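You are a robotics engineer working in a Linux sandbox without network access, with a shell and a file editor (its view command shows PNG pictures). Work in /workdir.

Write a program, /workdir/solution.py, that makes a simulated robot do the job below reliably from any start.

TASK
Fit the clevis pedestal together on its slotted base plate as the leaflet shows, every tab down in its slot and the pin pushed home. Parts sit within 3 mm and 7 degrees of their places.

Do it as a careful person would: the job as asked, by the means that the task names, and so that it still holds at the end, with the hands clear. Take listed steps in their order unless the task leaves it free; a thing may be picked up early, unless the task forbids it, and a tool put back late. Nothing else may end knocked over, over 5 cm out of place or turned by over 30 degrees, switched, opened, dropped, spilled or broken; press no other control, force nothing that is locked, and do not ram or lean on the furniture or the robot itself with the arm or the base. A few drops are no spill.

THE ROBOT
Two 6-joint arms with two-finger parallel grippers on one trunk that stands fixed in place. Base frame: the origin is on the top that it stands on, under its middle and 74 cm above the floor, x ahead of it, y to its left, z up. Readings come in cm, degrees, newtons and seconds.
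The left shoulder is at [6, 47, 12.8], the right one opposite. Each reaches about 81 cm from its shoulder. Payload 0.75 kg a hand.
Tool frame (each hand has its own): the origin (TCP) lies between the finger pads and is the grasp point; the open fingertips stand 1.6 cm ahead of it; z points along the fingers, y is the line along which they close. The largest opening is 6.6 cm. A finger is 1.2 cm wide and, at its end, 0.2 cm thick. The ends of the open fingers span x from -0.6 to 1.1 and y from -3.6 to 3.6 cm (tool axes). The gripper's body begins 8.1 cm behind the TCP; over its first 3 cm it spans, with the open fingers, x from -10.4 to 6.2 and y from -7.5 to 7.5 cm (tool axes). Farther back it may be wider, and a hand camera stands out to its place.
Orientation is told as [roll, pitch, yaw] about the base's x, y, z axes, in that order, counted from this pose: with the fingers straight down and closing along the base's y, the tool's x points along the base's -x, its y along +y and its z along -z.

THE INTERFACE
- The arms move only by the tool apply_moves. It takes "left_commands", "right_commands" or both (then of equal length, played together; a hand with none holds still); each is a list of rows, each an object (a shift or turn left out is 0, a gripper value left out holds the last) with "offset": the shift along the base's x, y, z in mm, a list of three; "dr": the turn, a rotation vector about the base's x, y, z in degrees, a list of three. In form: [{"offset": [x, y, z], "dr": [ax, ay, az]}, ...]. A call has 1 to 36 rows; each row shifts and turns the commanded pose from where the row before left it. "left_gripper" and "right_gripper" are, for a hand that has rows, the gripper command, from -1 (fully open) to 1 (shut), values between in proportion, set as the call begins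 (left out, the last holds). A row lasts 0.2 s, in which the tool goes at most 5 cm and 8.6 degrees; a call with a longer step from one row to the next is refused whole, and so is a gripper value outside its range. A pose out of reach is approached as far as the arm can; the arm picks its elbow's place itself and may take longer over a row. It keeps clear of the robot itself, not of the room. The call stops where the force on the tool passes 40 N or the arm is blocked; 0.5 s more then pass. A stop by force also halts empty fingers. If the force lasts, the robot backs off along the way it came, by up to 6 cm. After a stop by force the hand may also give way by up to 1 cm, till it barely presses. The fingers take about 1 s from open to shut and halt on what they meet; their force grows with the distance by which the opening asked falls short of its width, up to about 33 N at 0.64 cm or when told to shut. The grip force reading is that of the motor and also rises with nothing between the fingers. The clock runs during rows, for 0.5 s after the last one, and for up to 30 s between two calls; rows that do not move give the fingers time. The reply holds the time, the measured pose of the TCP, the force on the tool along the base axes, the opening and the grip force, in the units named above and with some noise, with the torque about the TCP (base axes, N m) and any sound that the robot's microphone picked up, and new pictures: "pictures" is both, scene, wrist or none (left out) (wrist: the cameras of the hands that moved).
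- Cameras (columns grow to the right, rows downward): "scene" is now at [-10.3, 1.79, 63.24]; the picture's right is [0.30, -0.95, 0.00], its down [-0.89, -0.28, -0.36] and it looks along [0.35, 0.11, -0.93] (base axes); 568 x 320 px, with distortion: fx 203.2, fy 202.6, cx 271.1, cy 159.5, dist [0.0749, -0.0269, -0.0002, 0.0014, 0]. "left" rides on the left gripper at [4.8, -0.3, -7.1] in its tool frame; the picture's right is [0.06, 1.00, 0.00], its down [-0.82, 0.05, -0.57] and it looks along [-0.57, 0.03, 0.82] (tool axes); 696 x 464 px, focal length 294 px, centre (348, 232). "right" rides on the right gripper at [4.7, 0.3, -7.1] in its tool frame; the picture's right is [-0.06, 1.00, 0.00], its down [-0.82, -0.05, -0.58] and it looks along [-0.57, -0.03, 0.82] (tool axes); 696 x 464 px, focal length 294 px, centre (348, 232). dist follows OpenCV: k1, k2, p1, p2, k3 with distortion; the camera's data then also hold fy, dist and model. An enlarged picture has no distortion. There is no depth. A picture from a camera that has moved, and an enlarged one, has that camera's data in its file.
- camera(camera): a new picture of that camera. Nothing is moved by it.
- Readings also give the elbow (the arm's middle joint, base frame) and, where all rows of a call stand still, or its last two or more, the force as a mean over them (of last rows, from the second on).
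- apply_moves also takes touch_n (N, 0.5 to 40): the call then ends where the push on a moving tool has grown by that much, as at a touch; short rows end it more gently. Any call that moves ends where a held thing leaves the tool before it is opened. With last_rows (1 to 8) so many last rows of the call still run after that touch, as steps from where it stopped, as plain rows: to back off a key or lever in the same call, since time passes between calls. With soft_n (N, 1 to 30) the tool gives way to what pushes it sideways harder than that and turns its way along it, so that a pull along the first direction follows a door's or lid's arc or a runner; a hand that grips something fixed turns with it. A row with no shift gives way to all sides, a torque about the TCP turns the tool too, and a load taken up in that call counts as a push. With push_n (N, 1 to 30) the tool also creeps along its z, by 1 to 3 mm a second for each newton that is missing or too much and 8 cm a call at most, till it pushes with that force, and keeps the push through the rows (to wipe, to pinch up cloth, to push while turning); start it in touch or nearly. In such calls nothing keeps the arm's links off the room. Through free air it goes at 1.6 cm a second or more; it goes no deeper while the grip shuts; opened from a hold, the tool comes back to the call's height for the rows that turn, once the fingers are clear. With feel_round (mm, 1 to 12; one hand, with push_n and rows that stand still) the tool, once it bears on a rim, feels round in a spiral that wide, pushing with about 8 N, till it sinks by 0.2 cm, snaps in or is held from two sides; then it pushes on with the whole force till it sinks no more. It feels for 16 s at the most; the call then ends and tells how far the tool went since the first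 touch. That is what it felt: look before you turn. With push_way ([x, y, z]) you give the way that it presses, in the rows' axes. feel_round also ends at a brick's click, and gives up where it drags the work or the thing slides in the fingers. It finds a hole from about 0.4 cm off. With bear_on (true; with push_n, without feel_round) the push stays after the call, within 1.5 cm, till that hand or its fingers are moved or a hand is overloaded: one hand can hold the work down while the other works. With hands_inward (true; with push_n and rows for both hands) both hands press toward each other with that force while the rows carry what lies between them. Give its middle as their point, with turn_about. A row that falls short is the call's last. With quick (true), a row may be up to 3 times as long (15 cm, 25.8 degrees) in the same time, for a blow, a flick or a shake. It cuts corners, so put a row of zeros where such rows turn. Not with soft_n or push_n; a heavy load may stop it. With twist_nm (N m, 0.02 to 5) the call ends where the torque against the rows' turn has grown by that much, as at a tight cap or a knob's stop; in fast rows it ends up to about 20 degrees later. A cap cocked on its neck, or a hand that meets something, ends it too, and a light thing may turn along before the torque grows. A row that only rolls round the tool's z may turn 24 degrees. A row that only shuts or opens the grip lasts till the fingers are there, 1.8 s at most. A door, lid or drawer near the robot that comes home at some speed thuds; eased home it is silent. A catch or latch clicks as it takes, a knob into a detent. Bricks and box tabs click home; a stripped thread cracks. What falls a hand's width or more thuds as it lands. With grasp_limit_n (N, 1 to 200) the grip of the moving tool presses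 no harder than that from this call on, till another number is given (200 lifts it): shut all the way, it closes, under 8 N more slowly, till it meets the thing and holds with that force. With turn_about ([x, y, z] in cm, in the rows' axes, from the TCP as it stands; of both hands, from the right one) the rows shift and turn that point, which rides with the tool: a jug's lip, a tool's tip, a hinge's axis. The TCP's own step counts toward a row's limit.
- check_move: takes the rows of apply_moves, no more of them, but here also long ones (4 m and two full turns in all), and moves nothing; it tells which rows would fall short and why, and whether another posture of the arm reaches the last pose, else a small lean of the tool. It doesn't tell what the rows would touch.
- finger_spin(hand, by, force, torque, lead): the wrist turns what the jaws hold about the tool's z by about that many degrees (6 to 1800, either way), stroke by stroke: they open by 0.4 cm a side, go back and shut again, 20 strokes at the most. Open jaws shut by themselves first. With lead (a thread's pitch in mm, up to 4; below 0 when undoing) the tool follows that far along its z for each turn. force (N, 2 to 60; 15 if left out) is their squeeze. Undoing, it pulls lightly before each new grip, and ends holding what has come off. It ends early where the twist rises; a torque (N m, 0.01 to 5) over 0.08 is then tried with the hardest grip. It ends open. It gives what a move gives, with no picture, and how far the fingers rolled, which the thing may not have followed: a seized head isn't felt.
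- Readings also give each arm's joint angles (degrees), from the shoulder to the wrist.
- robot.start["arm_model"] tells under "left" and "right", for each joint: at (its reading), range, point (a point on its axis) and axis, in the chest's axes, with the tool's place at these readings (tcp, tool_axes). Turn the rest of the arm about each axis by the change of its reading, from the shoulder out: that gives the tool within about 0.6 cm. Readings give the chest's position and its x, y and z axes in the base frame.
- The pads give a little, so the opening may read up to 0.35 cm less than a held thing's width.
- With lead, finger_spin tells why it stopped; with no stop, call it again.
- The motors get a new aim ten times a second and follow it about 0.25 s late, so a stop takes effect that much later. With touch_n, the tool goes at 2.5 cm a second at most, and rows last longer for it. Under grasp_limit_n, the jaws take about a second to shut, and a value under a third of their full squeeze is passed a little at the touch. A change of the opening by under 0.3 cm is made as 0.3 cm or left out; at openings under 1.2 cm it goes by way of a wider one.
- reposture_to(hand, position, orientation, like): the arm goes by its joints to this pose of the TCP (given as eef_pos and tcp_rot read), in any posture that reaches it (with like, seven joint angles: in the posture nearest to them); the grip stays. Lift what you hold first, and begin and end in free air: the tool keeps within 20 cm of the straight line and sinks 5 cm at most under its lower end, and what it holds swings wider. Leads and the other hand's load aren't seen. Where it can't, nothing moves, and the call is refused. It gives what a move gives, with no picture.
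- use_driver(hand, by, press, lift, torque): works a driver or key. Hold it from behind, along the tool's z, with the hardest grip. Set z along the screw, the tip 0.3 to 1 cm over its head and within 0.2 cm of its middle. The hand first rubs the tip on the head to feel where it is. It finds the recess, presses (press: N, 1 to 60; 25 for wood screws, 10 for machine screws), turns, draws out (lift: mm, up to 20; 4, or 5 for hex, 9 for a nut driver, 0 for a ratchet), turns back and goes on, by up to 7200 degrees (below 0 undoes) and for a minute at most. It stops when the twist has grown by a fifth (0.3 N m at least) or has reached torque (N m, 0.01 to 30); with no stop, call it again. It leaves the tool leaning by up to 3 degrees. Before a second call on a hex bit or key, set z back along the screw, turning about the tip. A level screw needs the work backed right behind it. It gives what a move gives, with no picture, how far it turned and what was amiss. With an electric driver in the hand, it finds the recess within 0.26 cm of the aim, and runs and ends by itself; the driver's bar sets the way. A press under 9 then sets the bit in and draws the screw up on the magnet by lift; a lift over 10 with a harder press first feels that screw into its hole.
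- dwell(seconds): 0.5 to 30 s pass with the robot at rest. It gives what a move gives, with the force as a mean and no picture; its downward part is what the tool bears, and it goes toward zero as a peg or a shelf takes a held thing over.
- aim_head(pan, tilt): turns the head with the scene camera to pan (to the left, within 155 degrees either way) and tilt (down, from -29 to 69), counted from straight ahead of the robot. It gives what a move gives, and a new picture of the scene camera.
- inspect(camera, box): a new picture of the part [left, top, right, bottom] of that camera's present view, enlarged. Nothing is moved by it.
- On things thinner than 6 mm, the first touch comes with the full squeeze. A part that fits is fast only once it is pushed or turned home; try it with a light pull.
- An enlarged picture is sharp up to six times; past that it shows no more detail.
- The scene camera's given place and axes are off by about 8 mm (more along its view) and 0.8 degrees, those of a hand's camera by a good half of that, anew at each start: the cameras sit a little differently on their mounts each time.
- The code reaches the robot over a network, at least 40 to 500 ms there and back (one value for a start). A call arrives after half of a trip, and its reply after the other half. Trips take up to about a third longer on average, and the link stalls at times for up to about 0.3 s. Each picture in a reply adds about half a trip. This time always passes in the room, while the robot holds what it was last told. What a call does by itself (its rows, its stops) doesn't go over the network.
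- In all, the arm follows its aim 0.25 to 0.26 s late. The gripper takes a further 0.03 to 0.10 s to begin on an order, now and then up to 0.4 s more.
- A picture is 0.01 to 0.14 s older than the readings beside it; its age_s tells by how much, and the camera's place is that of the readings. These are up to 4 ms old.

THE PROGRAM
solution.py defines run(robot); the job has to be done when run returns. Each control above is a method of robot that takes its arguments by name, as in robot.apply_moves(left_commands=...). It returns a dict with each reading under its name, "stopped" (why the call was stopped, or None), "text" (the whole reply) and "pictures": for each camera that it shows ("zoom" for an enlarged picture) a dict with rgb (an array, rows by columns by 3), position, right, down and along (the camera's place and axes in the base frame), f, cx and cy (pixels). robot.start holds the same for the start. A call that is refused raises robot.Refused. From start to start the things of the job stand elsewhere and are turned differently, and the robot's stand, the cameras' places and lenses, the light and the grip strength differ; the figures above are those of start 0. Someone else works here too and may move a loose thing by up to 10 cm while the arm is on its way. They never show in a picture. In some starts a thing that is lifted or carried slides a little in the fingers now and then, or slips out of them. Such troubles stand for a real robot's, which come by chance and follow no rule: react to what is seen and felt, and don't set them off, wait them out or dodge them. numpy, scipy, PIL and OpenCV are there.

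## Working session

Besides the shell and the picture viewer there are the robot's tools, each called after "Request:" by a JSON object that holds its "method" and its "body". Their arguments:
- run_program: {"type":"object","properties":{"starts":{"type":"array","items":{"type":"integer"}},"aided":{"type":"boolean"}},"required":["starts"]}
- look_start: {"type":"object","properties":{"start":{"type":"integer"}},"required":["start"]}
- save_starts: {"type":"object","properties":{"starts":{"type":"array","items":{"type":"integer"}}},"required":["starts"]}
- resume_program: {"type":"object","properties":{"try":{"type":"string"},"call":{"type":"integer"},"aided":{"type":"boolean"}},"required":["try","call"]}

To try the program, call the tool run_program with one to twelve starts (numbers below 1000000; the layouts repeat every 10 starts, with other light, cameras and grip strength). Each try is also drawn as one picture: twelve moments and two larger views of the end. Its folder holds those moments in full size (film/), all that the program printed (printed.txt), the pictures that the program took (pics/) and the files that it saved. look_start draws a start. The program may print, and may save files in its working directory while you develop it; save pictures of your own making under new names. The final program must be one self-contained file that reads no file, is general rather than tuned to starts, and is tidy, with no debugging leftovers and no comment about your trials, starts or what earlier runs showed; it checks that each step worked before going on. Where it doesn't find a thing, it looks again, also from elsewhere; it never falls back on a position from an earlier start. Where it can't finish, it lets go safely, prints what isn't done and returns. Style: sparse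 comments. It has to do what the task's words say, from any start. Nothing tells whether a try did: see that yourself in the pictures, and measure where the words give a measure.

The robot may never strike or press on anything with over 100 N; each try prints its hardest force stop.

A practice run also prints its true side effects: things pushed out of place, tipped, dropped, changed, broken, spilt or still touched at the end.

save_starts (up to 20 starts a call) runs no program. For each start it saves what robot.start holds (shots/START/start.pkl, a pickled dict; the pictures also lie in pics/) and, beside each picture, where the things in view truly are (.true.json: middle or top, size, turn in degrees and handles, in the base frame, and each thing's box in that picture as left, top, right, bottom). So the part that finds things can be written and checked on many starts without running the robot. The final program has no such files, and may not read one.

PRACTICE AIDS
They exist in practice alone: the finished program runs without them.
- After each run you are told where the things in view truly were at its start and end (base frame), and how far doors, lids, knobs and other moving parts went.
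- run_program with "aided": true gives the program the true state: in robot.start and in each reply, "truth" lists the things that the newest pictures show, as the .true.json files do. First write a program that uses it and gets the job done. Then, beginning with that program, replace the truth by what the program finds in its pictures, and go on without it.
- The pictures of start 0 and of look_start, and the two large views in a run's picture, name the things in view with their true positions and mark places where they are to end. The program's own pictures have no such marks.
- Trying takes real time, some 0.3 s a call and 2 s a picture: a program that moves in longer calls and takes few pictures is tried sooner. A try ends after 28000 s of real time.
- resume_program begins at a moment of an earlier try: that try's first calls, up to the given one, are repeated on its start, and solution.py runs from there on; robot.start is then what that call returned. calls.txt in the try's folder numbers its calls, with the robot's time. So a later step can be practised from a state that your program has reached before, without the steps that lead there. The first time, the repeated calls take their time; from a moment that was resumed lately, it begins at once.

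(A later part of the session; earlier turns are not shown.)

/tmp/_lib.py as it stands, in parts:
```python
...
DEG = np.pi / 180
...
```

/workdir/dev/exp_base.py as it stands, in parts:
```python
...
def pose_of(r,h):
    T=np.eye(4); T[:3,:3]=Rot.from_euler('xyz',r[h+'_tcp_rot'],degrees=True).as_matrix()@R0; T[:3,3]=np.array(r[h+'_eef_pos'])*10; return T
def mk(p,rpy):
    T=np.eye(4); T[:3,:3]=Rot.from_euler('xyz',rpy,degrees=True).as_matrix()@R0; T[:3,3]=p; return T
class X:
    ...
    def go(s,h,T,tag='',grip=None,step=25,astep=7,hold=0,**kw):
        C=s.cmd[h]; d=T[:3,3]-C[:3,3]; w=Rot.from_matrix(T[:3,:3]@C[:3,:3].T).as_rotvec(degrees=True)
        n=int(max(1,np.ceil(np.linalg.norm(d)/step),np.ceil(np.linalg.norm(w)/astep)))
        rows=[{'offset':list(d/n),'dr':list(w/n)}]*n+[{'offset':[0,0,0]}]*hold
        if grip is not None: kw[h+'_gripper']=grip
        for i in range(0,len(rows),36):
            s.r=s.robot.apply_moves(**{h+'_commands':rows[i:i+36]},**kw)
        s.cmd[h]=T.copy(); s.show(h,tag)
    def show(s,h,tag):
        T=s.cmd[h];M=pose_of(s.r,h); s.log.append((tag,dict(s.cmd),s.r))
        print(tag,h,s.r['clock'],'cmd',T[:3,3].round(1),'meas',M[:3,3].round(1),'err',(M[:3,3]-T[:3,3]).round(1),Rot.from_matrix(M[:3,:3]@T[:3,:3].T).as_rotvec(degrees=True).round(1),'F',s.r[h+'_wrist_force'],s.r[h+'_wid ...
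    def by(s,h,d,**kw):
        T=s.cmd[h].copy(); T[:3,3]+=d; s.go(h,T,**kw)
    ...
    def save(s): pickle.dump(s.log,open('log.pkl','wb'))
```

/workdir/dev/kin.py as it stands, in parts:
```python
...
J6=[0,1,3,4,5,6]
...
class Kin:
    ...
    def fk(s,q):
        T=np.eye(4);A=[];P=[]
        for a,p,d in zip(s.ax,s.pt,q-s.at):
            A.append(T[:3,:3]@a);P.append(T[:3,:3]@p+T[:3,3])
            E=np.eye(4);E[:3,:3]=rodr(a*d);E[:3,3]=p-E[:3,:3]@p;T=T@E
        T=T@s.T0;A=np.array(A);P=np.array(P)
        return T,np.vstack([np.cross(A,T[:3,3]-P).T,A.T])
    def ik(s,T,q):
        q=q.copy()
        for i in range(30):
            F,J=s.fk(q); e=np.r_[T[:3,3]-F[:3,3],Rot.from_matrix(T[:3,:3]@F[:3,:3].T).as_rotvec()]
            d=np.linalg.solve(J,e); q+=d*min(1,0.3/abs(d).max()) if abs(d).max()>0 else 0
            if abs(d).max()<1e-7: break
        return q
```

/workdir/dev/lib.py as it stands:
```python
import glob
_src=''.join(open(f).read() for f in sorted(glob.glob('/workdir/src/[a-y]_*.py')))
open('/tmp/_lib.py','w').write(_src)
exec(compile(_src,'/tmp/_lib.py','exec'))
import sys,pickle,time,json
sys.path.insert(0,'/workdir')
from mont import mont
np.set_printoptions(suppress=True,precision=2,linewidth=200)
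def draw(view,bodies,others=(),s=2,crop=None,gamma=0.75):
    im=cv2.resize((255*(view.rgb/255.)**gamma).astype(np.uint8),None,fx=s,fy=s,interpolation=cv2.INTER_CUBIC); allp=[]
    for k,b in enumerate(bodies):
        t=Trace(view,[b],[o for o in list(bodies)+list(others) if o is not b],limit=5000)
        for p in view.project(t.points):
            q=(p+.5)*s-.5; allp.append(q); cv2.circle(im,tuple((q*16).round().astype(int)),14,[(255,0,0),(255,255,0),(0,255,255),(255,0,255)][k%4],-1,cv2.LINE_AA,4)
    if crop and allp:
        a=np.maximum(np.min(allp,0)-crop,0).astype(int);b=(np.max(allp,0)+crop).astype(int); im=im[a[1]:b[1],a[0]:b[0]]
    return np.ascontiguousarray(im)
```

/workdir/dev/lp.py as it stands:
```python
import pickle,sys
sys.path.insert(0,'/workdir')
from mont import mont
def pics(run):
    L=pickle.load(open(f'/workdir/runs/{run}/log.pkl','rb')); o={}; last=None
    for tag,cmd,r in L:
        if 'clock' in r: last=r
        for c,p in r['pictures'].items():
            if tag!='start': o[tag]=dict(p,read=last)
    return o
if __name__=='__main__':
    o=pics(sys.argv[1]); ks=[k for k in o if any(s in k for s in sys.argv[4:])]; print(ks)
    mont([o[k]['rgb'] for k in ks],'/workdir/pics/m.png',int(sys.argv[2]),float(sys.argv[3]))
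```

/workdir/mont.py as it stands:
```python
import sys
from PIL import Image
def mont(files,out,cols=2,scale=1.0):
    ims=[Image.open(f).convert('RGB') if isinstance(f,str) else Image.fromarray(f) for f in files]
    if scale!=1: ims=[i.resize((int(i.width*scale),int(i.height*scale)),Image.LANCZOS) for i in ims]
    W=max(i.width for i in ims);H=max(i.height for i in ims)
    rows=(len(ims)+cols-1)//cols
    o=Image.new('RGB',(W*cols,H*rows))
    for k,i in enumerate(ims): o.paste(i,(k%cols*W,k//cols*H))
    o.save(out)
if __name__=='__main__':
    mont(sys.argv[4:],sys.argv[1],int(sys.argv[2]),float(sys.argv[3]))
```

View /workdir/pics/m.png

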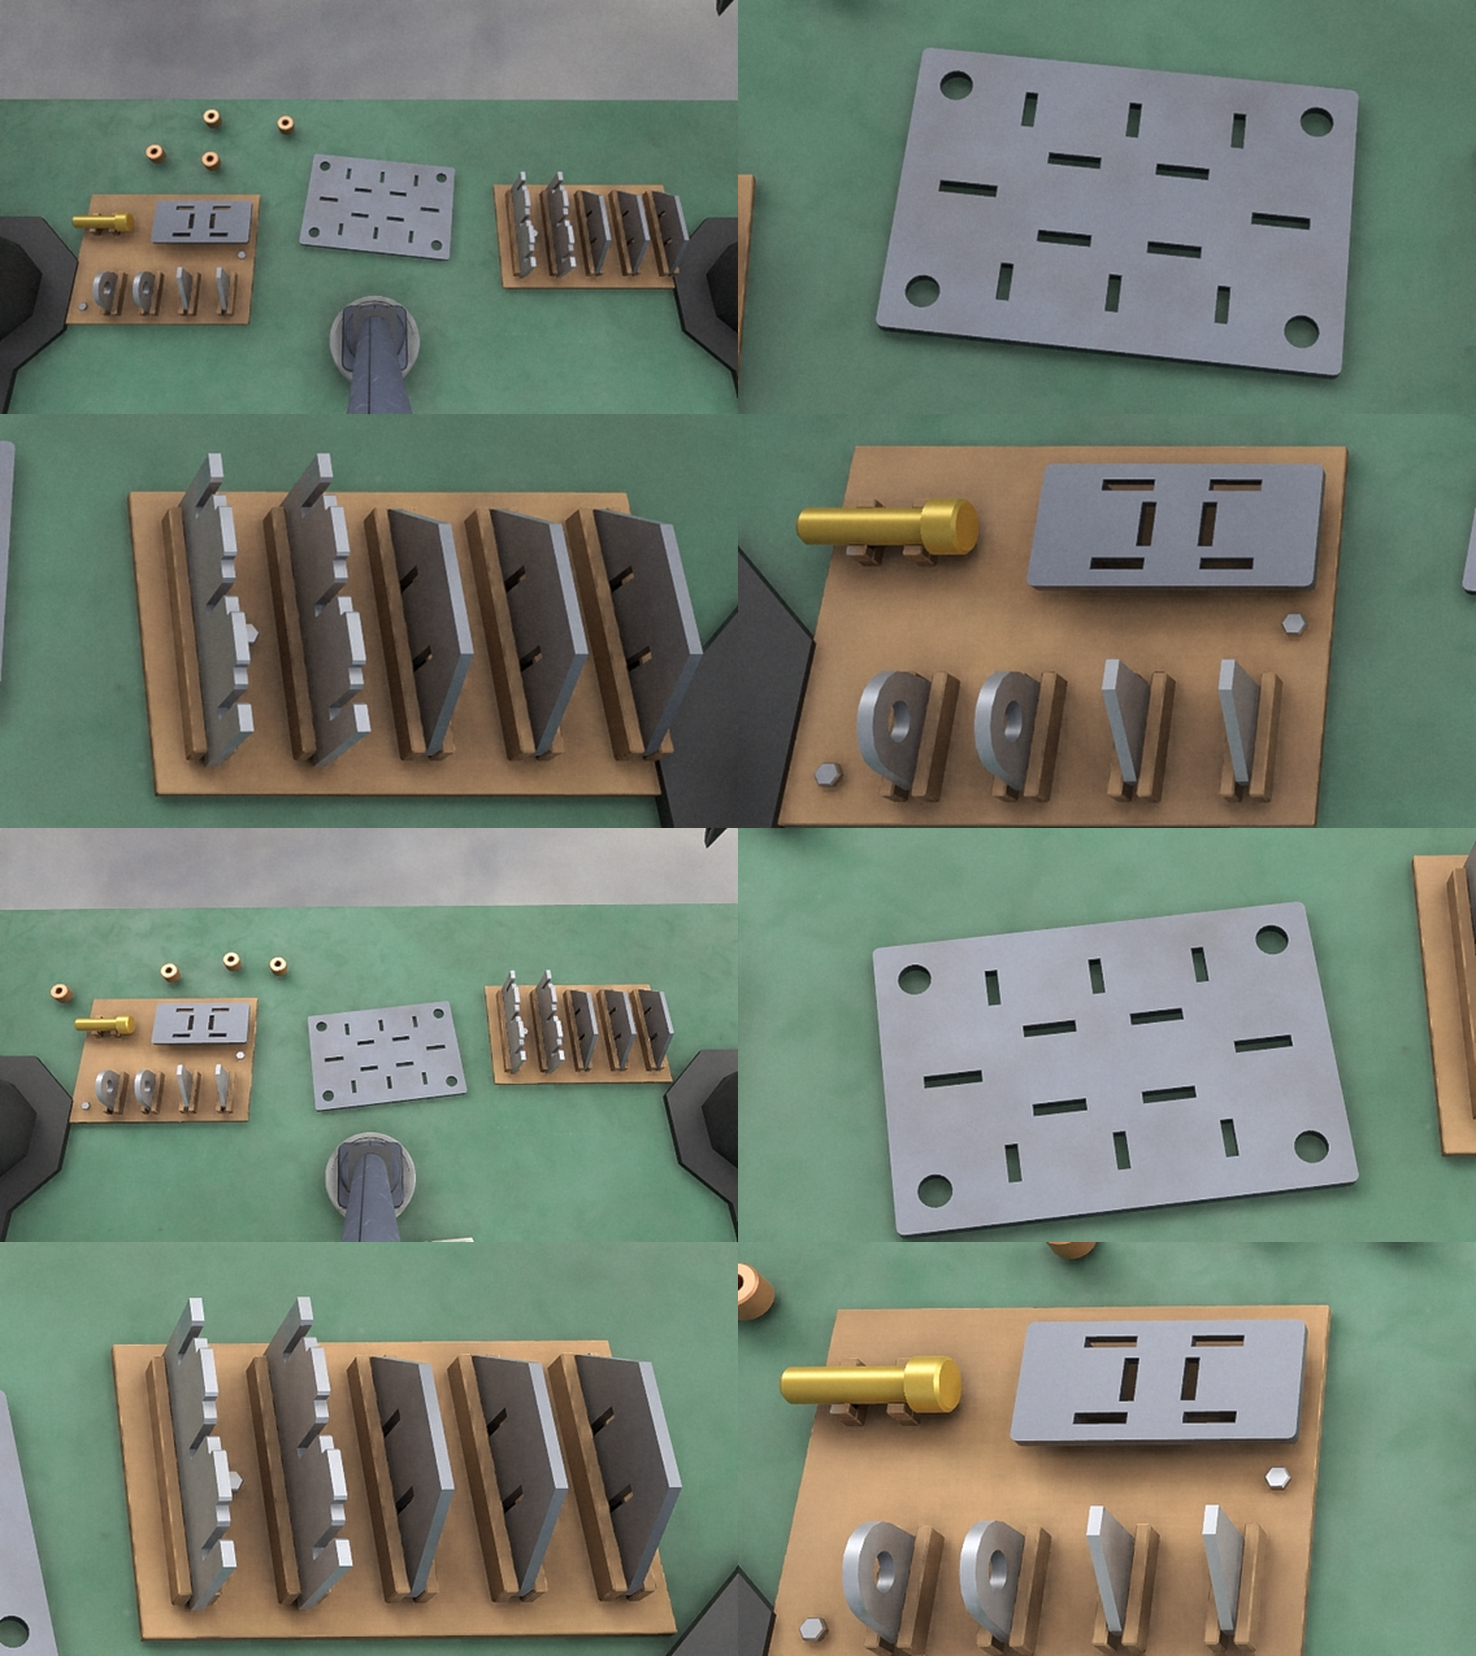

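```bash
cd /workdir/dev && cat > kq.py <<'E'
from lib import *
from exp_base import pose_of
from kin import Kin,J6
for run in ('005_start8','006_start8','007_start4','007_start6'):
    L=pickle.load(open(f'../runs/{run}/log.pkl','rb')); st=L[0][2]
    for h in('left','right'):
        K=Kin(st,h); lag=[];tau=[];last=None
        for tag,cmd,r in L[1:]:
            if 'clock' not in r: continue
            if r['stopped']: break
            if last is not None and np.allclose(last,cmd[h]): continue
            last=cmd[h]
            q=K.ik(pose_of(r,h),np.radians(np.array(r[h+'_joint angles'])[J6])); qc=K.ik(cmd[h],q)
            lag.append(qc-q); tau.append(K.fk(q)[1].T@np.r_[r[h+'_wrist_force'],np.array(r[h+'_moment'])*1000]/1000)
        if len(lag)<8: continue
        lag=np.array(lag);tau=np.array(tau)
        P=[np.polyfit(lag[:,j],tau[:,j],1) for j in range(6)]
        print(run,h,len(lag),'K',np.array([-p[0] for p in P]).round(1),'c',np.array([p[1] for p in P]),'res',np.array([np.std(np.polyval(P[j],lag[:,j])-tau[:,j]) for j in range(6)]))
        print('    lag lo',np.percentile(lag,15,axis=0)/DEG,'hi',np.percentile(lag,85,axis=0)/DEG)
print(st['arm_model']); print(st['text'][:1500])
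E
python kq.py; python lp.py 007_start4 2 1 hand_
```

```text
005_start8 right 62 K [  16.3   13.2  125.7  -31.5 -119.2    8.7] c [ 0.08  0.15 -1.69  0.19 -0.39  0.07] res [0.19 0.42 0.38 0.11 0.53 0.02]
    lag lo [ 0.   -0.68 -1.24 -0.35  0.05  0.18] hi [ 0.6   0.65 -0.31 -0.27  0.31  0.73]
006_start8 left 36 K [  3.   19.   68.3   3.1 -10.2   0.5] c [ 0.04  0.11 -0.39  0.06  0.15 -0.  ] res [0.17 0.38 0.55 0.09 0.5  0.03]
    lag lo [-0.6  -0.56 -1.19 -0.06 -0.67 -0.84] hi [0.05 0.64 0.14 0.9  0.27 0.14]
006_start8 right 22 K [  4.4  31.1  70.4  -0.4 -18.    0.8] c [-0.02  0.52  0.1  -0.01  0.24 -0.01] res [0.2  0.5  0.53 0.12 0.42 0.03]
    lag lo [-0.57 -0.48 -0.93  0.71 -1.08 -1.07] hi [-0.12  0.95  0.57  1.21 -0.14 -0.31]
007_start4 left 27 K [-4.5  3.5 49.1  3.8 -6.4 -0.4] c [ 0.02  0.06 -0.31  0.    0.19 -0.02] res [0.21 0.34 0.67 0.09 0.52 0.04]
    lag lo [-0.17 -0.14 -1.44 -0.74 -1.12 -0.15] hi [ 0.68  0.73 -0.    0.97  0.4   1.03]
007_start4 right 22 K [74.3 20.  55.7  3.8 -5.3  1.2] c [ 0.2  -0.   -0.41 -0.03  0.11  0.01] res [0.56 0.95 0.73 0.12 0.58 0.06]
    lag lo [-0.05 -0.64 -1.46 -0.68 -0.94 -0.14] hi [0.65 0.89 0.2  0.89 0.61 0.9 ]
007_start6 left 27 K [  6.3   4.1  40.6  -0.4 -25.2   0.6] c [ 0.01  0.01 -0.58 -0.    0.05  0.  ] res [0.18 0.31 0.54 0.12 0.47 0.05]
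    lag lo [-0.14 -0.55 -1.59 -0.71 -0.27 -0.1 ] hi [ 0.7   0.7  -0.05  0.83  0.63  0.84]
007_start6 right 22 K [ 76.1   4.8  54.   -0.8 -27.1   2.1] c [ 0.95 -0.05  0.42  0.07  0.87  0.04] res [0.61 0.9  0.44 0.12 0.35 0.07]
    lag lo [ 0.27 -0.64 -1.1  -1.61 -2.5   0.31] hi [ 1.25  1.87  1.36 -0.23 -0.63  1.43]
{'left': {'at': [19.06, -22.14, 0.0, 94.37, -0.06, 108.77, 18.97], 'range': [[-175.0, 175.0], [-104.0, 70.0], [0.0, 0.0], [2.0, 178.0], [-175.0, 175.0], [-105.0, 126.0], [-175.0, 175.0]], 'point': [[6.0, 47.0, -4.8], [6.0, 47.0, 0.0], [6.0, 47.0, 0.0], [0.53, 48.89, 30.04], [18.53, 42.67, 36.14], [27.53, 39.56, 39.2], [27.36, 39.63, 28.72]], 'axis': [[0.0, 0.0, -1.0], [0.3266, 0.9452, 0.0], [0.0, 0.0, 0.0], [0.3266, 0.9452, 0.0], [-0.9, 0.311, -0.3053], [0.3264, 0.9452, 0.0009], [0.016, -0.0065, 0.9999]], 'slides': [False, False, False, False, False, False, False], 'tcp': [27.21, 39.69, 19.22], 'tool_axes': [[-0.9999, 0.0005, 0.0152], [0.0006, 1.0, 0.0065], [-0.0152, 0.0065, -0.9999]]}, 'right': {'at': [64.54, 42.67, 0.0, 28.97, 0.11, 109.79, 63.89], 'range': [[-175.0, 175.0], [-104.0, 70.0], [0.0, 0.0], [2.0, 178.0], [-175.0, 175.0], [-105.0, 126.0], [-175.0, 175.0]], 'point': [[6.0, -47.0, -4.8], [6.0, -47.0, 0.0], [6.0, -47.0, 0.0], [16.62, -24.69, 18.03], [24.78, -7.55, 24.33], [28.86, 1.02, 27.48], [28.73, 0.79, 17.0]], 'axis': [[0.0, 0.0, 1.0], [-0.9029, 0.4299, 0.0], [0.0, 0.0, 0.0], [-0.9029, 0.4299, 0.0], [0.408, 0.8569, 0.315], [-0.9032, 0.4293, 0.0018], [-0.0124, -0.0218, -0.9997]], 'slides': [False, False, False, False, False, False, False], 'tcp': [28.62, 0.58, 7.51], 'tool_axes': [[-0.9999, -0.0111, 0.0118], [-0.0113, 0.9997, -0.0217], [-0.0116, -0.0218, -0.9997]]}}
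clock: 0.0
left_eef_pos: [27.2, 39.69, 32.01]
left_tcp_rot: [0.4, 0.9, 0.0]
left_wrist_force: [-0.2, -0.1, -0.7]
left_moment: [0.0, -0.02, -0.02]
left_width: 6.59
left_grasp_force: 0.1
left_joint angles: [19.1, -22.1, 0.0, 94.4, -0.1, 108.8, 19.0]
left_elbow: [0.51, 48.91, 42.81]
right_eef_pos: [28.62, 0.6, 20.31]
right_tcp_rot: [-1.2, 0.7, 0.6]
right_wrist_force: [-0.5, -0.6, -0.8]
right_moment: [0.03, -0.02, -0.02]
right_width: 6.59
right_grasp_force: 0.0
right_joint angles: [64.5, 42.7, 0.0, 29.0, 0.1, 109.8, 63.9]
right_elbow: [16.6, -24.7, 30.79]
chest position: [0.01, -0.0, 12.78]
chest axes: [[1.0, 0.0, 0.0], [0.0, 1.0, 0.0], [0.0, 0.0, 1.0]]
head pan, tilt: [4.4, 59.6]
['hand_-90', 'hand_-45', 'hand_0', 'hand_45']
```

View /workdir/pics/m.png

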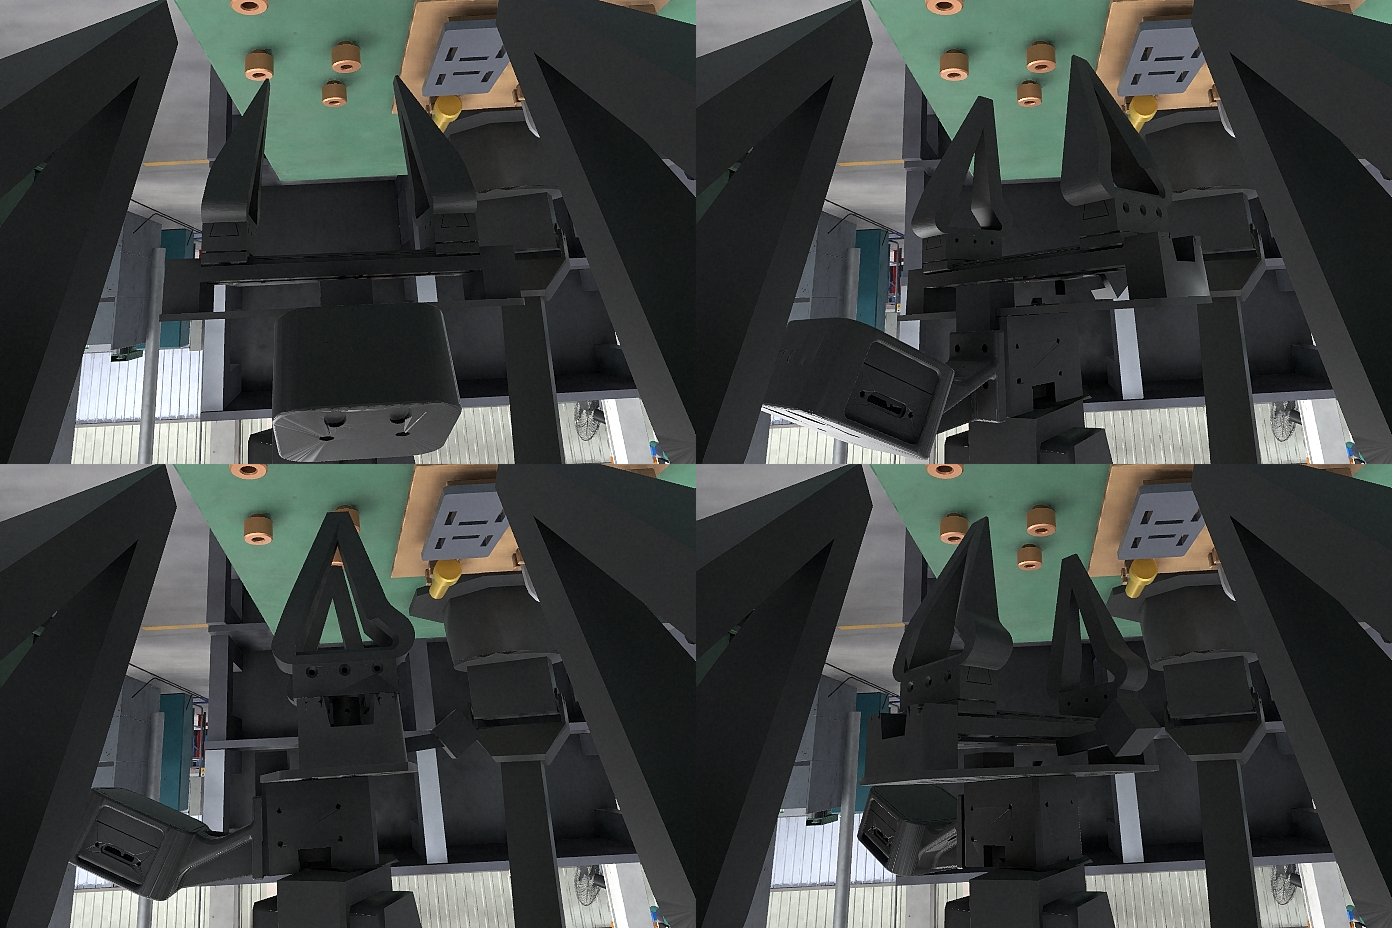

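```bash
cd /workdir && cat dev/exp_base.py dev/kin.py > solution.py && cat >> solution.py <<'E'
def run(robot):
    np.set_printoptions(suppress=True)
    x=X(robot); rng=np.random.default_rng(0)
    x.show=lambda h,tag:x.log.append((tag,dict(x.cmd),x.r))
    for h,s in(('right',-1),('left',1)):
        x.r=robot.reposture_to(hand=h,position=[28,s*30,20],orientation=[0,0,0]); x.cmd[h]=mk([280,s*300,200],[0,0,0]); x.show(h,'rep'); print(x.r['text'][:300])
    print(robot.check_move(right_commands=[{'offset':[0,0,0]}])['text'][:600])
    b=[np.array(t['centre'])*10 for t in robot.start['truth'] if t['name'].startswith('slotted')][0]
    for h,s in(('right',-1),('left',1)):
        for k in range(14):
            x.go(h,mk(np.r_[180,0,110]+rng.uniform(-1,1,3)*[40,60,40],rng.uniform(-1,1,3)*[8,8,50]+[0,0,-45*s]),'big',step=40,astep=8)
            if k%4==0: x.by(h,[0,0,0],tag='still',hold=3)
        for k in range(12):
            x.go(h,mk(np.r_[180,0,80]+rng.uniform(-1,1,3)*8,rng.uniform(-1,1,3)*1.5+[0,0,-45*s]),'small',hold=2)
        x.go(h,mk([b[0],b[1],50],[0,0,0]),'pre',grip=1,hold=3)
        for k in range(16): x.by(h,[0,0,-4],tag='press',hold=3)
        for d in([3,0,0],[-3,0,0],[0,5,0],[0,-5,0]):
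            for k in range(4): x.by(h,d,tag='side',hold=3)
        x.by(h,[0,0,70],tag='up',hold=3)
        x.by(h,[0,0,-60],tag='touch',step=3,touch_n=3); print(x.r['text'][:500]); x.cmd[h]=pose_of(x.r,h)
        x.by(h,[0,0,0],tag='after',hold=3)
        x.go(h,mk([280,s*300,200],[0,0,0]),'back',step=40,hold=2)
    x.save()
E
```

```text
(no output)
```

Request:
{"method": "run_program", "body": {"starts": [1,4,6,8], "aided": true}}

```text
start 1: the program ran to its end; ended at 253 s after 137 calls; force stops 2, the hardest at 43 N; side effects: none; picture: runs/008_start1/film.png
truly, at the start (base frame, cm): slotted base plate middle [13.9, -2.4, 0.3], turned 82.0 degrees; long web middle [14.0, -18.0, 3.7], turned -180.0 degrees; end gusset middle [6.0, 17.7, 3.1], turned -180.0 degrees; clevis lug middle [6.0, 26.8, 3.2], turned -180.0 degrees; long web middle [14.0, -22.5, 3.7], turned -180.0 degrees; end gusset middle [6.0, 22.2, 3.1], turned -180.0 degrees; clevis lug middle [6.0, 31.3, 3.2], turned -180.0 degrees; cross web middle [14.0, -27.0, 3.4], turned -180.0 degrees; cross web middle [14.0, -31.5, 3.4], turned -180.0 degrees; cross web middle [14.0, -36.0, 3.4], turned -180.0 degrees; threaded boss middle [31.3, 18.1, 1.0], turned 98.0 degrees; threaded boss middle [22.6, 19.0, 1.0], turned 89.0 degrees; threaded boss middle [26.2, 26.4, 1.0], turned 114.0 degrees; threaded boss middle [20.1, 39.8, 1.0], turned 91.0 degrees; top plate middle [15.0, 21.5, 2.1], turned 90.0 degrees; clevis pin middle [14.9, 34.0, 2.2], turned 90.0 degrees
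truly, at the end (base frame, cm): slotted base plate middle [14.1, -1.5, 0.3], turned 82.0 degrees; long web middle [14.0, -18.0, 3.7], turned -180.0 degrees; end gusset middle [6.0, 17.7, 3.1], turned -180.0 degrees; clevis lug middle [6.0, 26.8, 3.2], turned -180.0 degrees; long web middle [14.0, -22.5, 3.7], turned -180.0 degrees; end gusset middle [6.0, 22.2, 3.1], turned -180.0 degrees; clevis lug middle [6.0, 31.3, 3.2], turned -180.0 degrees; cross web middle [14.0, -27.0, 3.4], turned -180.0 degrees; cross web middle [14.0, -31.5, 3.4], turned -180.0 degrees; cross web middle [14.0, -36.0, 3.4], turned -180.0 degrees; threaded boss middle [31.3, 18.1, 1.0], turned 98.0 degrees; threaded boss middle [22.6, 19.0, 1.0], turned 89.0 degrees; threaded boss middle [26.2, 26.4, 1.0], turned 114.0 degrees; threaded boss middle [20.1, 39.8, 1.0], turned 91.0 degrees; top plate middle [15.0, 21.5, 2.1], turned 90.0 degrees; clevis pin middle [14.9, 34.0, 2.2], turned 90.0 degrees
clock: 2.8
left_eef_pos: [29.73, 37.07, 24.6]
left_tcp_rot: [0.3, 0.8, 0.1]
left_wrist_force: [0.8, 0.1, 0.8]
left_moment: [0.03, 0.05, -0.02]
left_width: 6.61
left_grasp_force: 0.0
left_joint angles: [22.6, -18.6, 0.0, 105.9, 0.1, 93.6, 22.7]
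left_elbow: [2.42, 48.5, 43.12]
right_eef_pos: [27.92, -
clock: 4.2
left_eef_pos: [28.05, 30.18, 19.89]
left_tcp_rot: [0.1, 0.2, 0.1]
left_wrist_force: [1.2, -0.1, 0.8]
left_moment: [0.01, 0.03, -0.06]
left_width: 6.61
left_grasp_force: 0.0
left_joint angles: [37.3, -14.9, 0.0, 111.6, 0.1, 83.7, 37.4]
left_elbow: [4.4, 48.2, 43.3]
right_eef_pos: [27.9, -2
every row is in reach
clock: 124.0
left_eef_pos: [27.91, 30.13, 19.52]
left_tcp_rot: [0.5, 0.6, 0.1]
left_wrist_force: [-0.2, -0.8, -0.3]
left_moment: [-0.01, -0.02, -0.02]
left_width: 6.61
left_grasp_force: 0.1
left_joint angles: [37.6, -14.6, 0.0, 112.0, 0.0, 83.5, 37.6]
left_elbow: [4.6, 48.12, 43.3]
right_eef_pos: [14.12, -2.16, 2.44]
right_tcp_rot: [1.0, -0.3, -0.2]
right_wrist_force: [0.4, 0.8, 0.9]
right_moment: [-0.05, 0.0, -0.02]
right_width: 0.0
right_grasp_force: 0.1
right_joint angles: [79.8, 26.9, 0.0, 9
clock: 247.6
left_eef_pos: [14.17, -2.45, 6.76]
left_tcp_rot: [-0.2, 0.1, -0.1]
left_wrist_force: [0.5, -1.4, 0.9]
left_moment: [0.04, 0.01, 0.01]
left_width: 0.0
left_grasp_force: 0.0
left_joint angles: [80.6, 32.6, 0.0, 73.1, 0.2, 74.1, 80.4]
left_elbow: [9.51, 26.09, 34.9]
right_eef_pos: [27.97, -30.02, 19.58]
right_tcp_rot: [0.3, 0.8, -0.2]
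right_wrist_force: [-0.3, -0.4, 0.1]
right_moment: [0.0, 0.02, 0.02]
right_width: 0.0
right_grasp_force: 0.0
right_joint angles: [37.2, -14.6, 0.0, 111.9

start 4: the program ran to its end; ended at 200 s after 137 calls; force stops 2, the hardest at 45 N; side effects: none; picture: runs/008_start4/film.png
truly, at the start (base frame, cm): slotted base plate middle [18.1, -0.6, 0.3], turned 84.0 degrees; long web middle [14.0, -18.0, 3.7], turned -180.0 degrees; end gusset middle [6.0, 17.7, 3.1], turned 180.0 degrees; clevis lug middle [6.0, 26.8, 3.2], turned -180.0 degrees; long web middle [14.0, -22.5, 3.7], turned -180.0 degrees; end gusset middle [6.0, 22.2, 3.1], turned 180.0 degrees; clevis lug middle [6.0, 31.3, 3.2], turned -180.0 degrees; cross web middle [14.0, -27.0, 3.4], turned -180.0 degrees; cross web middle [14.0, -31.5, 3.4], turned -180.0 degrees; cross web middle [14.0, -36.0, 3.4], turned -180.0 degrees; threaded boss middle [29.7, 12.1, 1.0], turned 87.0 degrees; threaded boss middle [30.8, 22.3, 1.0], turned 58.0 degrees; threaded boss middle [24.1, 21.7, 1.0], turned 127.0 degrees; threaded boss middle [25.2, 29.2, 1.0], turned 76.0 degrees; top plate middle [15.0, 21.5, 2.1], turned 90.0 degrees; clevis pin middle [15.0, 34.0, 2.2], turned 90.0 degrees
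truly, at the end (base frame, cm): slotted base plate middle [18.3, -0.5, 0.3], turned 83.0 degrees; long web middle [14.0, -18.0, 3.7], turned -180.0 degrees; end gusset middle [6.0, 17.7, 3.1], turned 180.0 degrees; clevis lug middle [6.0, 26.8, 3.2], turned -180.0 degrees; long web middle [14.0, -22.5, 3.7], turned -180.0 degrees; end gusset middle [6.0, 22.2, 3.1], turned 180.0 degrees; clevis lug middle [6.0, 31.3, 3.2], turned -180.0 degrees; cross web middle [14.0, -27.0, 3.4], turned -180.0 degrees; cross web middle [14.0, -31.5, 3.4], turned -180.0 degrees; cross web middle [14.0, -36.0, 3.4], turned -180.0 degrees; threaded boss middle [29.7, 12.1, 1.0], turned 87.0 degrees; threaded boss middle [30.8, 22.3, 1.0], turned 58.0 degrees; threaded boss middle [24.1, 21.7, 1.0], turned 127.0 degrees; threaded boss middle [25.2, 29.2, 1.0], turned 76.0 degrees; top plate middle [15.0, 21.5, 2.1], turned 90.0 degrees; clevis pin middle [15.0, 34.0, 2.2], turned 90.0 degrees
clock: 1.5
left_eef_pos: [37.3, 40.2, 27.35]
left_tcp_rot: [0.2, 1.0, 0.0]
left_wrist_force: [-0.6, 0.2, -0.2]
left_moment: [0.03, 0.01, 0.02]
left_width: 6.6
left_grasp_force: 0.1
left_joint angles: [12.2, -6.2, 0.0, 88.5, 0.0, 98.8, 12.1]
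left_elbow: [8.6, 46.4, 43.28]
right_eef_pos: [28.14, -30.0
clock: 2.8
left_eef_pos: [28.11, 30.0, 19.52]
left_tcp_rot: [0.6, 0.8, -0.2]
left_wrist_force: [2.0, -1.8, 0.1]
left_moment: [0.02, 0.02, -0.04]
left_width: 6.6
left_grasp_force: 0.0
left_joint angles: [37.5, -14.0, 0.0, 111.4, 0.1, 83.7, 37.2]
left_elbow: [4.81, 47.9, 43.4]
right_eef_pos: [28.12, -
every row is in reach
clock: 95.9
left_eef_pos: [27.89, 30.08, 19.48]
left_tcp_rot: [0.5, 0.7, -0.1]
left_wrist_force: [0.0, -0.3, -0.2]
left_moment: [0.01, 0.0, -0.01]
left_width: 6.6
left_grasp_force: 0.1
left_joint angles: [37.6, -14.6, 0.0, 112.0, 0.1, 83.5, 37.5]
left_elbow: [4.61, 48.11, 43.31]
right_eef_pos: [17.98, -0.33, 6.86]
right_tcp_rot: [0.6, 0.0, 0.3]
right_wrist_force: [0.6, 0.2, -0.4]
right_moment: [0.04, 0.02, -0.03]
right_width: 0.0
right_grasp_force: 0.1
right_joint angles: [75.5, 28.4, 0.0, 80.1,
clock: 196.3
left_eef_pos: [18.42, -0.87, 7.12]
left_tcp_rot: [-0.5, 0.0, -0.3]
left_wrist_force: [0.5, -0.8, 0.7]
left_moment: [0.0, 0.02, -0.06]
left_width: 0.0
left_grasp_force: 0.1
left_joint angles: [75.4, 30.9, 0.0, 75.4, 0.2, 73.3, 75.0]
left_elbow: [11.19, 27.2, 35.5]
right_eef_pos: [28.03, -29.9, 20.73]
right_tcp_rot: [0.6, 0.3, 0.0]
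right_wrist_force: [1.2, 0.7, -0.3]
right_moment: [0.0, -0.02, -0.03]
right_width: 0.0
right_grasp_force: 0.1
right_joint angles: [37.3, -15.0, 0.0, 110.0,

start 6: the program ran to its end; ended at 202 s after 137 calls; force stops 2, the hardest at 41 N; side effects: none; picture: runs/008_start6/film.png
truly, at the start (base frame, cm): slotted base plate middle [16.2, -2.0, 0.3], turned 96.0 degrees; long web middle [19.0, -18.0, 3.7], turned -180.0 degrees; end gusset middle [11.0, 17.7, 3.1], turned 180.0 degrees; clevis lug middle [11.0, 26.8, 3.2], turned -180.0 degrees; long web middle [19.0, -22.5, 3.7], turned -180.0 degrees; end gusset middle [11.0, 22.2, 3.1], turned 180.0 degrees; clevis lug middle [11.0, 31.3, 3.2], turned -180.0 degrees; cross web middle [19.0, -27.0, 3.4], turned -180.0 degrees; cross web middle [19.0, -31.5, 3.4], turned -180.0 degrees; cross web middle [19.0, -36.0, 3.4], turned -180.0 degrees; threaded boss middle [29.0, 12.3, 1.0], turned 107.0 degrees; threaded boss middle [29.8, 18.7, 1.0], turned 68.0 degrees; threaded boss middle [28.1, 26.9, 1.0], turned 76.0 degrees; threaded boss middle [25.1, 41.1, 1.0], turned 122.0 degrees; top plate middle [20.0, 21.5, 2.1], turned 90.0 degrees; clevis pin middle [20.0, 34.0, 2.2], turned 90.0 degrees
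truly, at the end (base frame, cm): slotted base plate middle [16.3, -2.1, 0.3], turned 97.0 degrees; long web middle [19.0, -18.0, 3.7], turned -180.0 degrees; end gusset middle [11.0, 17.7, 3.1], turned 180.0 degrees; clevis lug middle [11.0, 26.8, 3.2], turned -180.0 degrees; long web middle [19.0, -22.5, 3.7], turned -180.0 degrees; end gusset middle [11.0, 22.2, 3.1], turned 180.0 degrees; clevis lug middle [11.0, 31.3, 3.2], turned -180.0 degrees; cross web middle [19.0, -27.0, 3.4], turned -180.0 degrees; cross web middle [19.0, -31.5, 3.4], turned -180.0 degrees; cross web middle [19.0, -36.0, 3.4], turned -180.0 degrees; threaded boss middle [29.0, 12.3, 1.0], turned 107.0 degrees; threaded boss middle [29.8, 18.7, 1.0], turned 68.0 degrees; threaded boss middle [28.1, 26.9, 1.0], turned 76.0 degrees; threaded boss middle [25.1, 41.1, 1.0], turned 122.0 degrees; top plate middle [20.0, 21.5, 2.1], turned 90.0 degrees; clevis pin middle [20.0, 34.0, 2.2], turned 90.0 degrees
clock: 2.4
left_eef_pos: [27.14, 39.66, 32.05]
left_tcp_rot: [0.2, 1.1, -0.1]
left_wrist_force: [-0.9, -0.6, -0.2]
left_moment: [0.0, -0.03, 0.04]
left_width: 6.59
left_grasp_force: 0.1
left_joint angles: [19.1, -22.1, 0.0, 94.3, 0.1, 108.9, 19.0]
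left_elbow: [0.51, 48.91, 42.81]
right_eef_pos: [27.
clock: 3.7
left_eef_pos: [27.99, 30.23, 19.94]
left_tcp_rot: [0.3, 0.5, -0.2]
left_wrist_force: [0.7, -0.2, 1.2]
left_moment: [0.02, -0.01, -0.05]
left_width: 6.59
left_grasp_force: 0.0
left_joint angles: [37.3, -14.8, 0.0, 111.3, 0.1, 84.1, 37.1]
left_elbow: [4.51, 48.21, 43.27]
right_eef_pos: [27.
every row is in reach
clock: 97.3
left_eef_pos: [27.87, 30.13, 19.54]
left_tcp_rot: [0.7, 0.9, -0.2]
left_wrist_force: [0.4, 0.3, 0.3]
left_moment: [0.01, 0.02, -0.01]
left_width: 6.59
left_grasp_force: 0.2
left_joint angles: [37.6, -14.5, 0.0, 111.8, 0.0, 83.9, 37.4]
left_elbow: [4.61, 48.08, 43.29]
right_eef_pos: [16.35, -1.69, 6.99]
right_tcp_rot: [0.7, -0.1, -0.1]
right_wrist_force: [-0.6, 2.0, 0.2]
right_moment: [0.03, -0.01, -0.01]
right_width: 0.0
right_grasp_force: 0.1
right_joint angles: [77.1, 25.1, 0.0, 85
clock: 197.6
left_eef_pos: [16.49, -2.28, 6.77]
left_tcp_rot: [-0.1, 0.2, -0.7]
left_wrist_force: [0.6, -3.1, -0.2]
left_moment: [-0.01, 0.03, 0.02]
left_width: 0.0
left_grasp_force: 0.1
left_joint angles: [77.9, 33.2, 0.0, 72.0, 0.2, 74.7, 77.1]
left_elbow: [10.5, 26.13, 34.61]
right_eef_pos: [27.79, -29.89, 20.67]
right_tcp_rot: [1.0, 0.6, -0.1]
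right_wrist_force: [0.9, 0.5, 0.8]
right_moment: [0.0, 0.0, 0.01]
right_width: 0.0
right_grasp_force: 0.0
right_joint angles: [37.3, -15.4, 0.0, 110.5

start 8: the program ran to its end; ended at 203 s after 137 calls; force stops 2, the hardest at 42 N; side effects: none; picture: runs/008_start8/film.png
truly, at the start (base frame, cm): slotted base plate middle [17.3, -2.3, 0.3], turned 90.0 degrees; long web middle [14.0, -18.0, 3.7], turned -180.0 degrees; end gusset middle [6.0, 17.7, 3.1], turned 180.0 degrees; clevis lug middle [6.0, 26.8, 3.2], turned -180.0 degrees; long web middle [14.0, -22.5, 3.7], turned -180.0 degrees; end gusset middle [6.0, 22.2, 3.1], turned 180.0 degrees; clevis lug middle [6.0, 31.3, 3.2], turned -180.0 degrees; cross web middle [14.0, -27.0, 3.4], turned -180.0 degrees; cross web middle [14.0, -31.5, 3.4], turned -180.0 degrees; cross web middle [14.0, -36.0, 3.4], turned -180.0 degrees; threaded boss middle [27.9, 9.4, 1.0], turned 68.0 degrees; threaded boss middle [30.4, 19.2, 1.0], turned 70.0 degrees; threaded boss middle [25.0, 23.6, 1.0], turned 84.0 degrees; threaded boss middle [25.5, 35.1, 1.0], turned 118.0 degrees; top plate middle [13.6, 21.7, 2.1], turned 84.0 degrees; clevis pin middle [15.0, 34.0, 2.2], turned 90.0 degrees
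truly, at the end (base frame, cm): slotted base plate middle [17.4, -2.0, 0.3], turned 89.0 degrees; long web middle [14.0, -18.0, 3.7], turned -180.0 degrees; end gusset middle [6.0, 17.7, 3.1], turned 180.0 degrees; clevis lug middle [6.0, 26.8, 3.2], turned -180.0 degrees; long web middle [14.0, -22.5, 3.7], turned -180.0 degrees; end gusset middle [6.0, 22.2, 3.1], turned 180.0 degrees; clevis lug middle [6.0, 31.3, 3.2], turned -180.0 degrees; cross web middle [14.0, -27.0, 3.4], turned -180.0 degrees; cross web middle [14.0, -31.5, 3.4], turned -180.0 degrees; cross web middle [14.0, -36.0, 3.4], turned -180.0 degrees; threaded boss middle [27.9, 9.4, 1.0], turned 68.0 degrees; threaded boss middle [30.4, 19.2, 1.0], turned 70.0 degrees; threaded boss middle [25.0, 23.6, 1.0], turned 84.0 degrees; threaded boss middle [25.5, 35.1, 1.0], turned 118.0 degrees; top plate middle [13.6, 21.7, 2.1], turned 84.0 degrees; clevis pin middle [15.0, 34.0, 2.2], turned 90.0 degrees
clock: 1.5
left_eef_pos: [28.0, 41.92, 29.32]
left_tcp_rot: [0.1, 0.8, 0.0]
left_wrist_force: [0.7, -0.6, 0.9]
left_moment: [0.0, 0.05, 0.01]
left_width: 6.59
left_grasp_force: 0.2
left_joint angles: [13.0, -23.4, 0.0, 100.7, 0.1, 103.5, 12.9]
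left_elbow: [-0.28, 48.42, 42.69]
right_eef_pos: [28.18,
clock: 2.8
left_eef_pos: [28.05, 30.08, 19.92]
left_tcp_rot: [0.3, 0.4, 0.0]
left_wrist_force: [0.4, 0.0, 1.4]
left_moment: [-0.01, 0.02, -0.01]
left_width: 6.59
left_grasp_force: 0.0
left_joint angles: [37.4, -14.6, 0.0, 111.2, 0.1, 84.0, 37.4]
left_elbow: [4.58, 48.12, 43.29]
right_eef_pos: [28.13
every row is in reach
clock: 98.6
left_eef_pos: [27.91, 30.08, 19.53]
left_tcp_rot: [0.7, 0.8, 0.0]
left_wrist_force: [0.6, -0.4, 0.5]
left_moment: [-0.02, -0.02, 0.01]
left_width: 6.59
left_grasp_force: 0.0
left_joint angles: [37.7, -14.4, 0.0, 111.7, 0.0, 83.8, 37.6]
left_elbow: [4.69, 47.99, 43.28]
right_eef_pos: [17.1, -1.95, 2.79]
right_tcp_rot: [1.6, -0.1, 0.3]
right_wrist_force: [0.8, 1.0, 2.0]
right_moment: [-0.03, 0.03, 0.02]
right_width: 0.0
right_grasp_force: 0.0
right_joint angles: [76.0, 27.8, 0.0, 89.6,
clock: 198.6
left_eef_pos: [17.58, -2.51, 7.11]
left_tcp_rot: [-0.1, 0.2, -0.5]
left_wrist_force: [0.0, -1.8, -0.5]
left_moment: [-0.03, 0.0, -0.02]
left_width: 0.0
left_grasp_force: 0.0
left_joint angles: [76.8, 34.0, 0.0, 70.0, 0.2, 76.0, 76.1]
left_elbow: [11.0, 25.92, 34.31]
right_eef_pos: [28.0, -29.99, 19.86]
right_tcp_rot: [0.0, 0.7, 0.1]
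right_wrist_force: [1.0, 0.0, -0.7]
right_moment: [0.01, -0.04, -0.01]
right_width: 0.0
right_grasp_force: 0.0
right_joint angles: [37.4, -14.5, 0.0, 11
```

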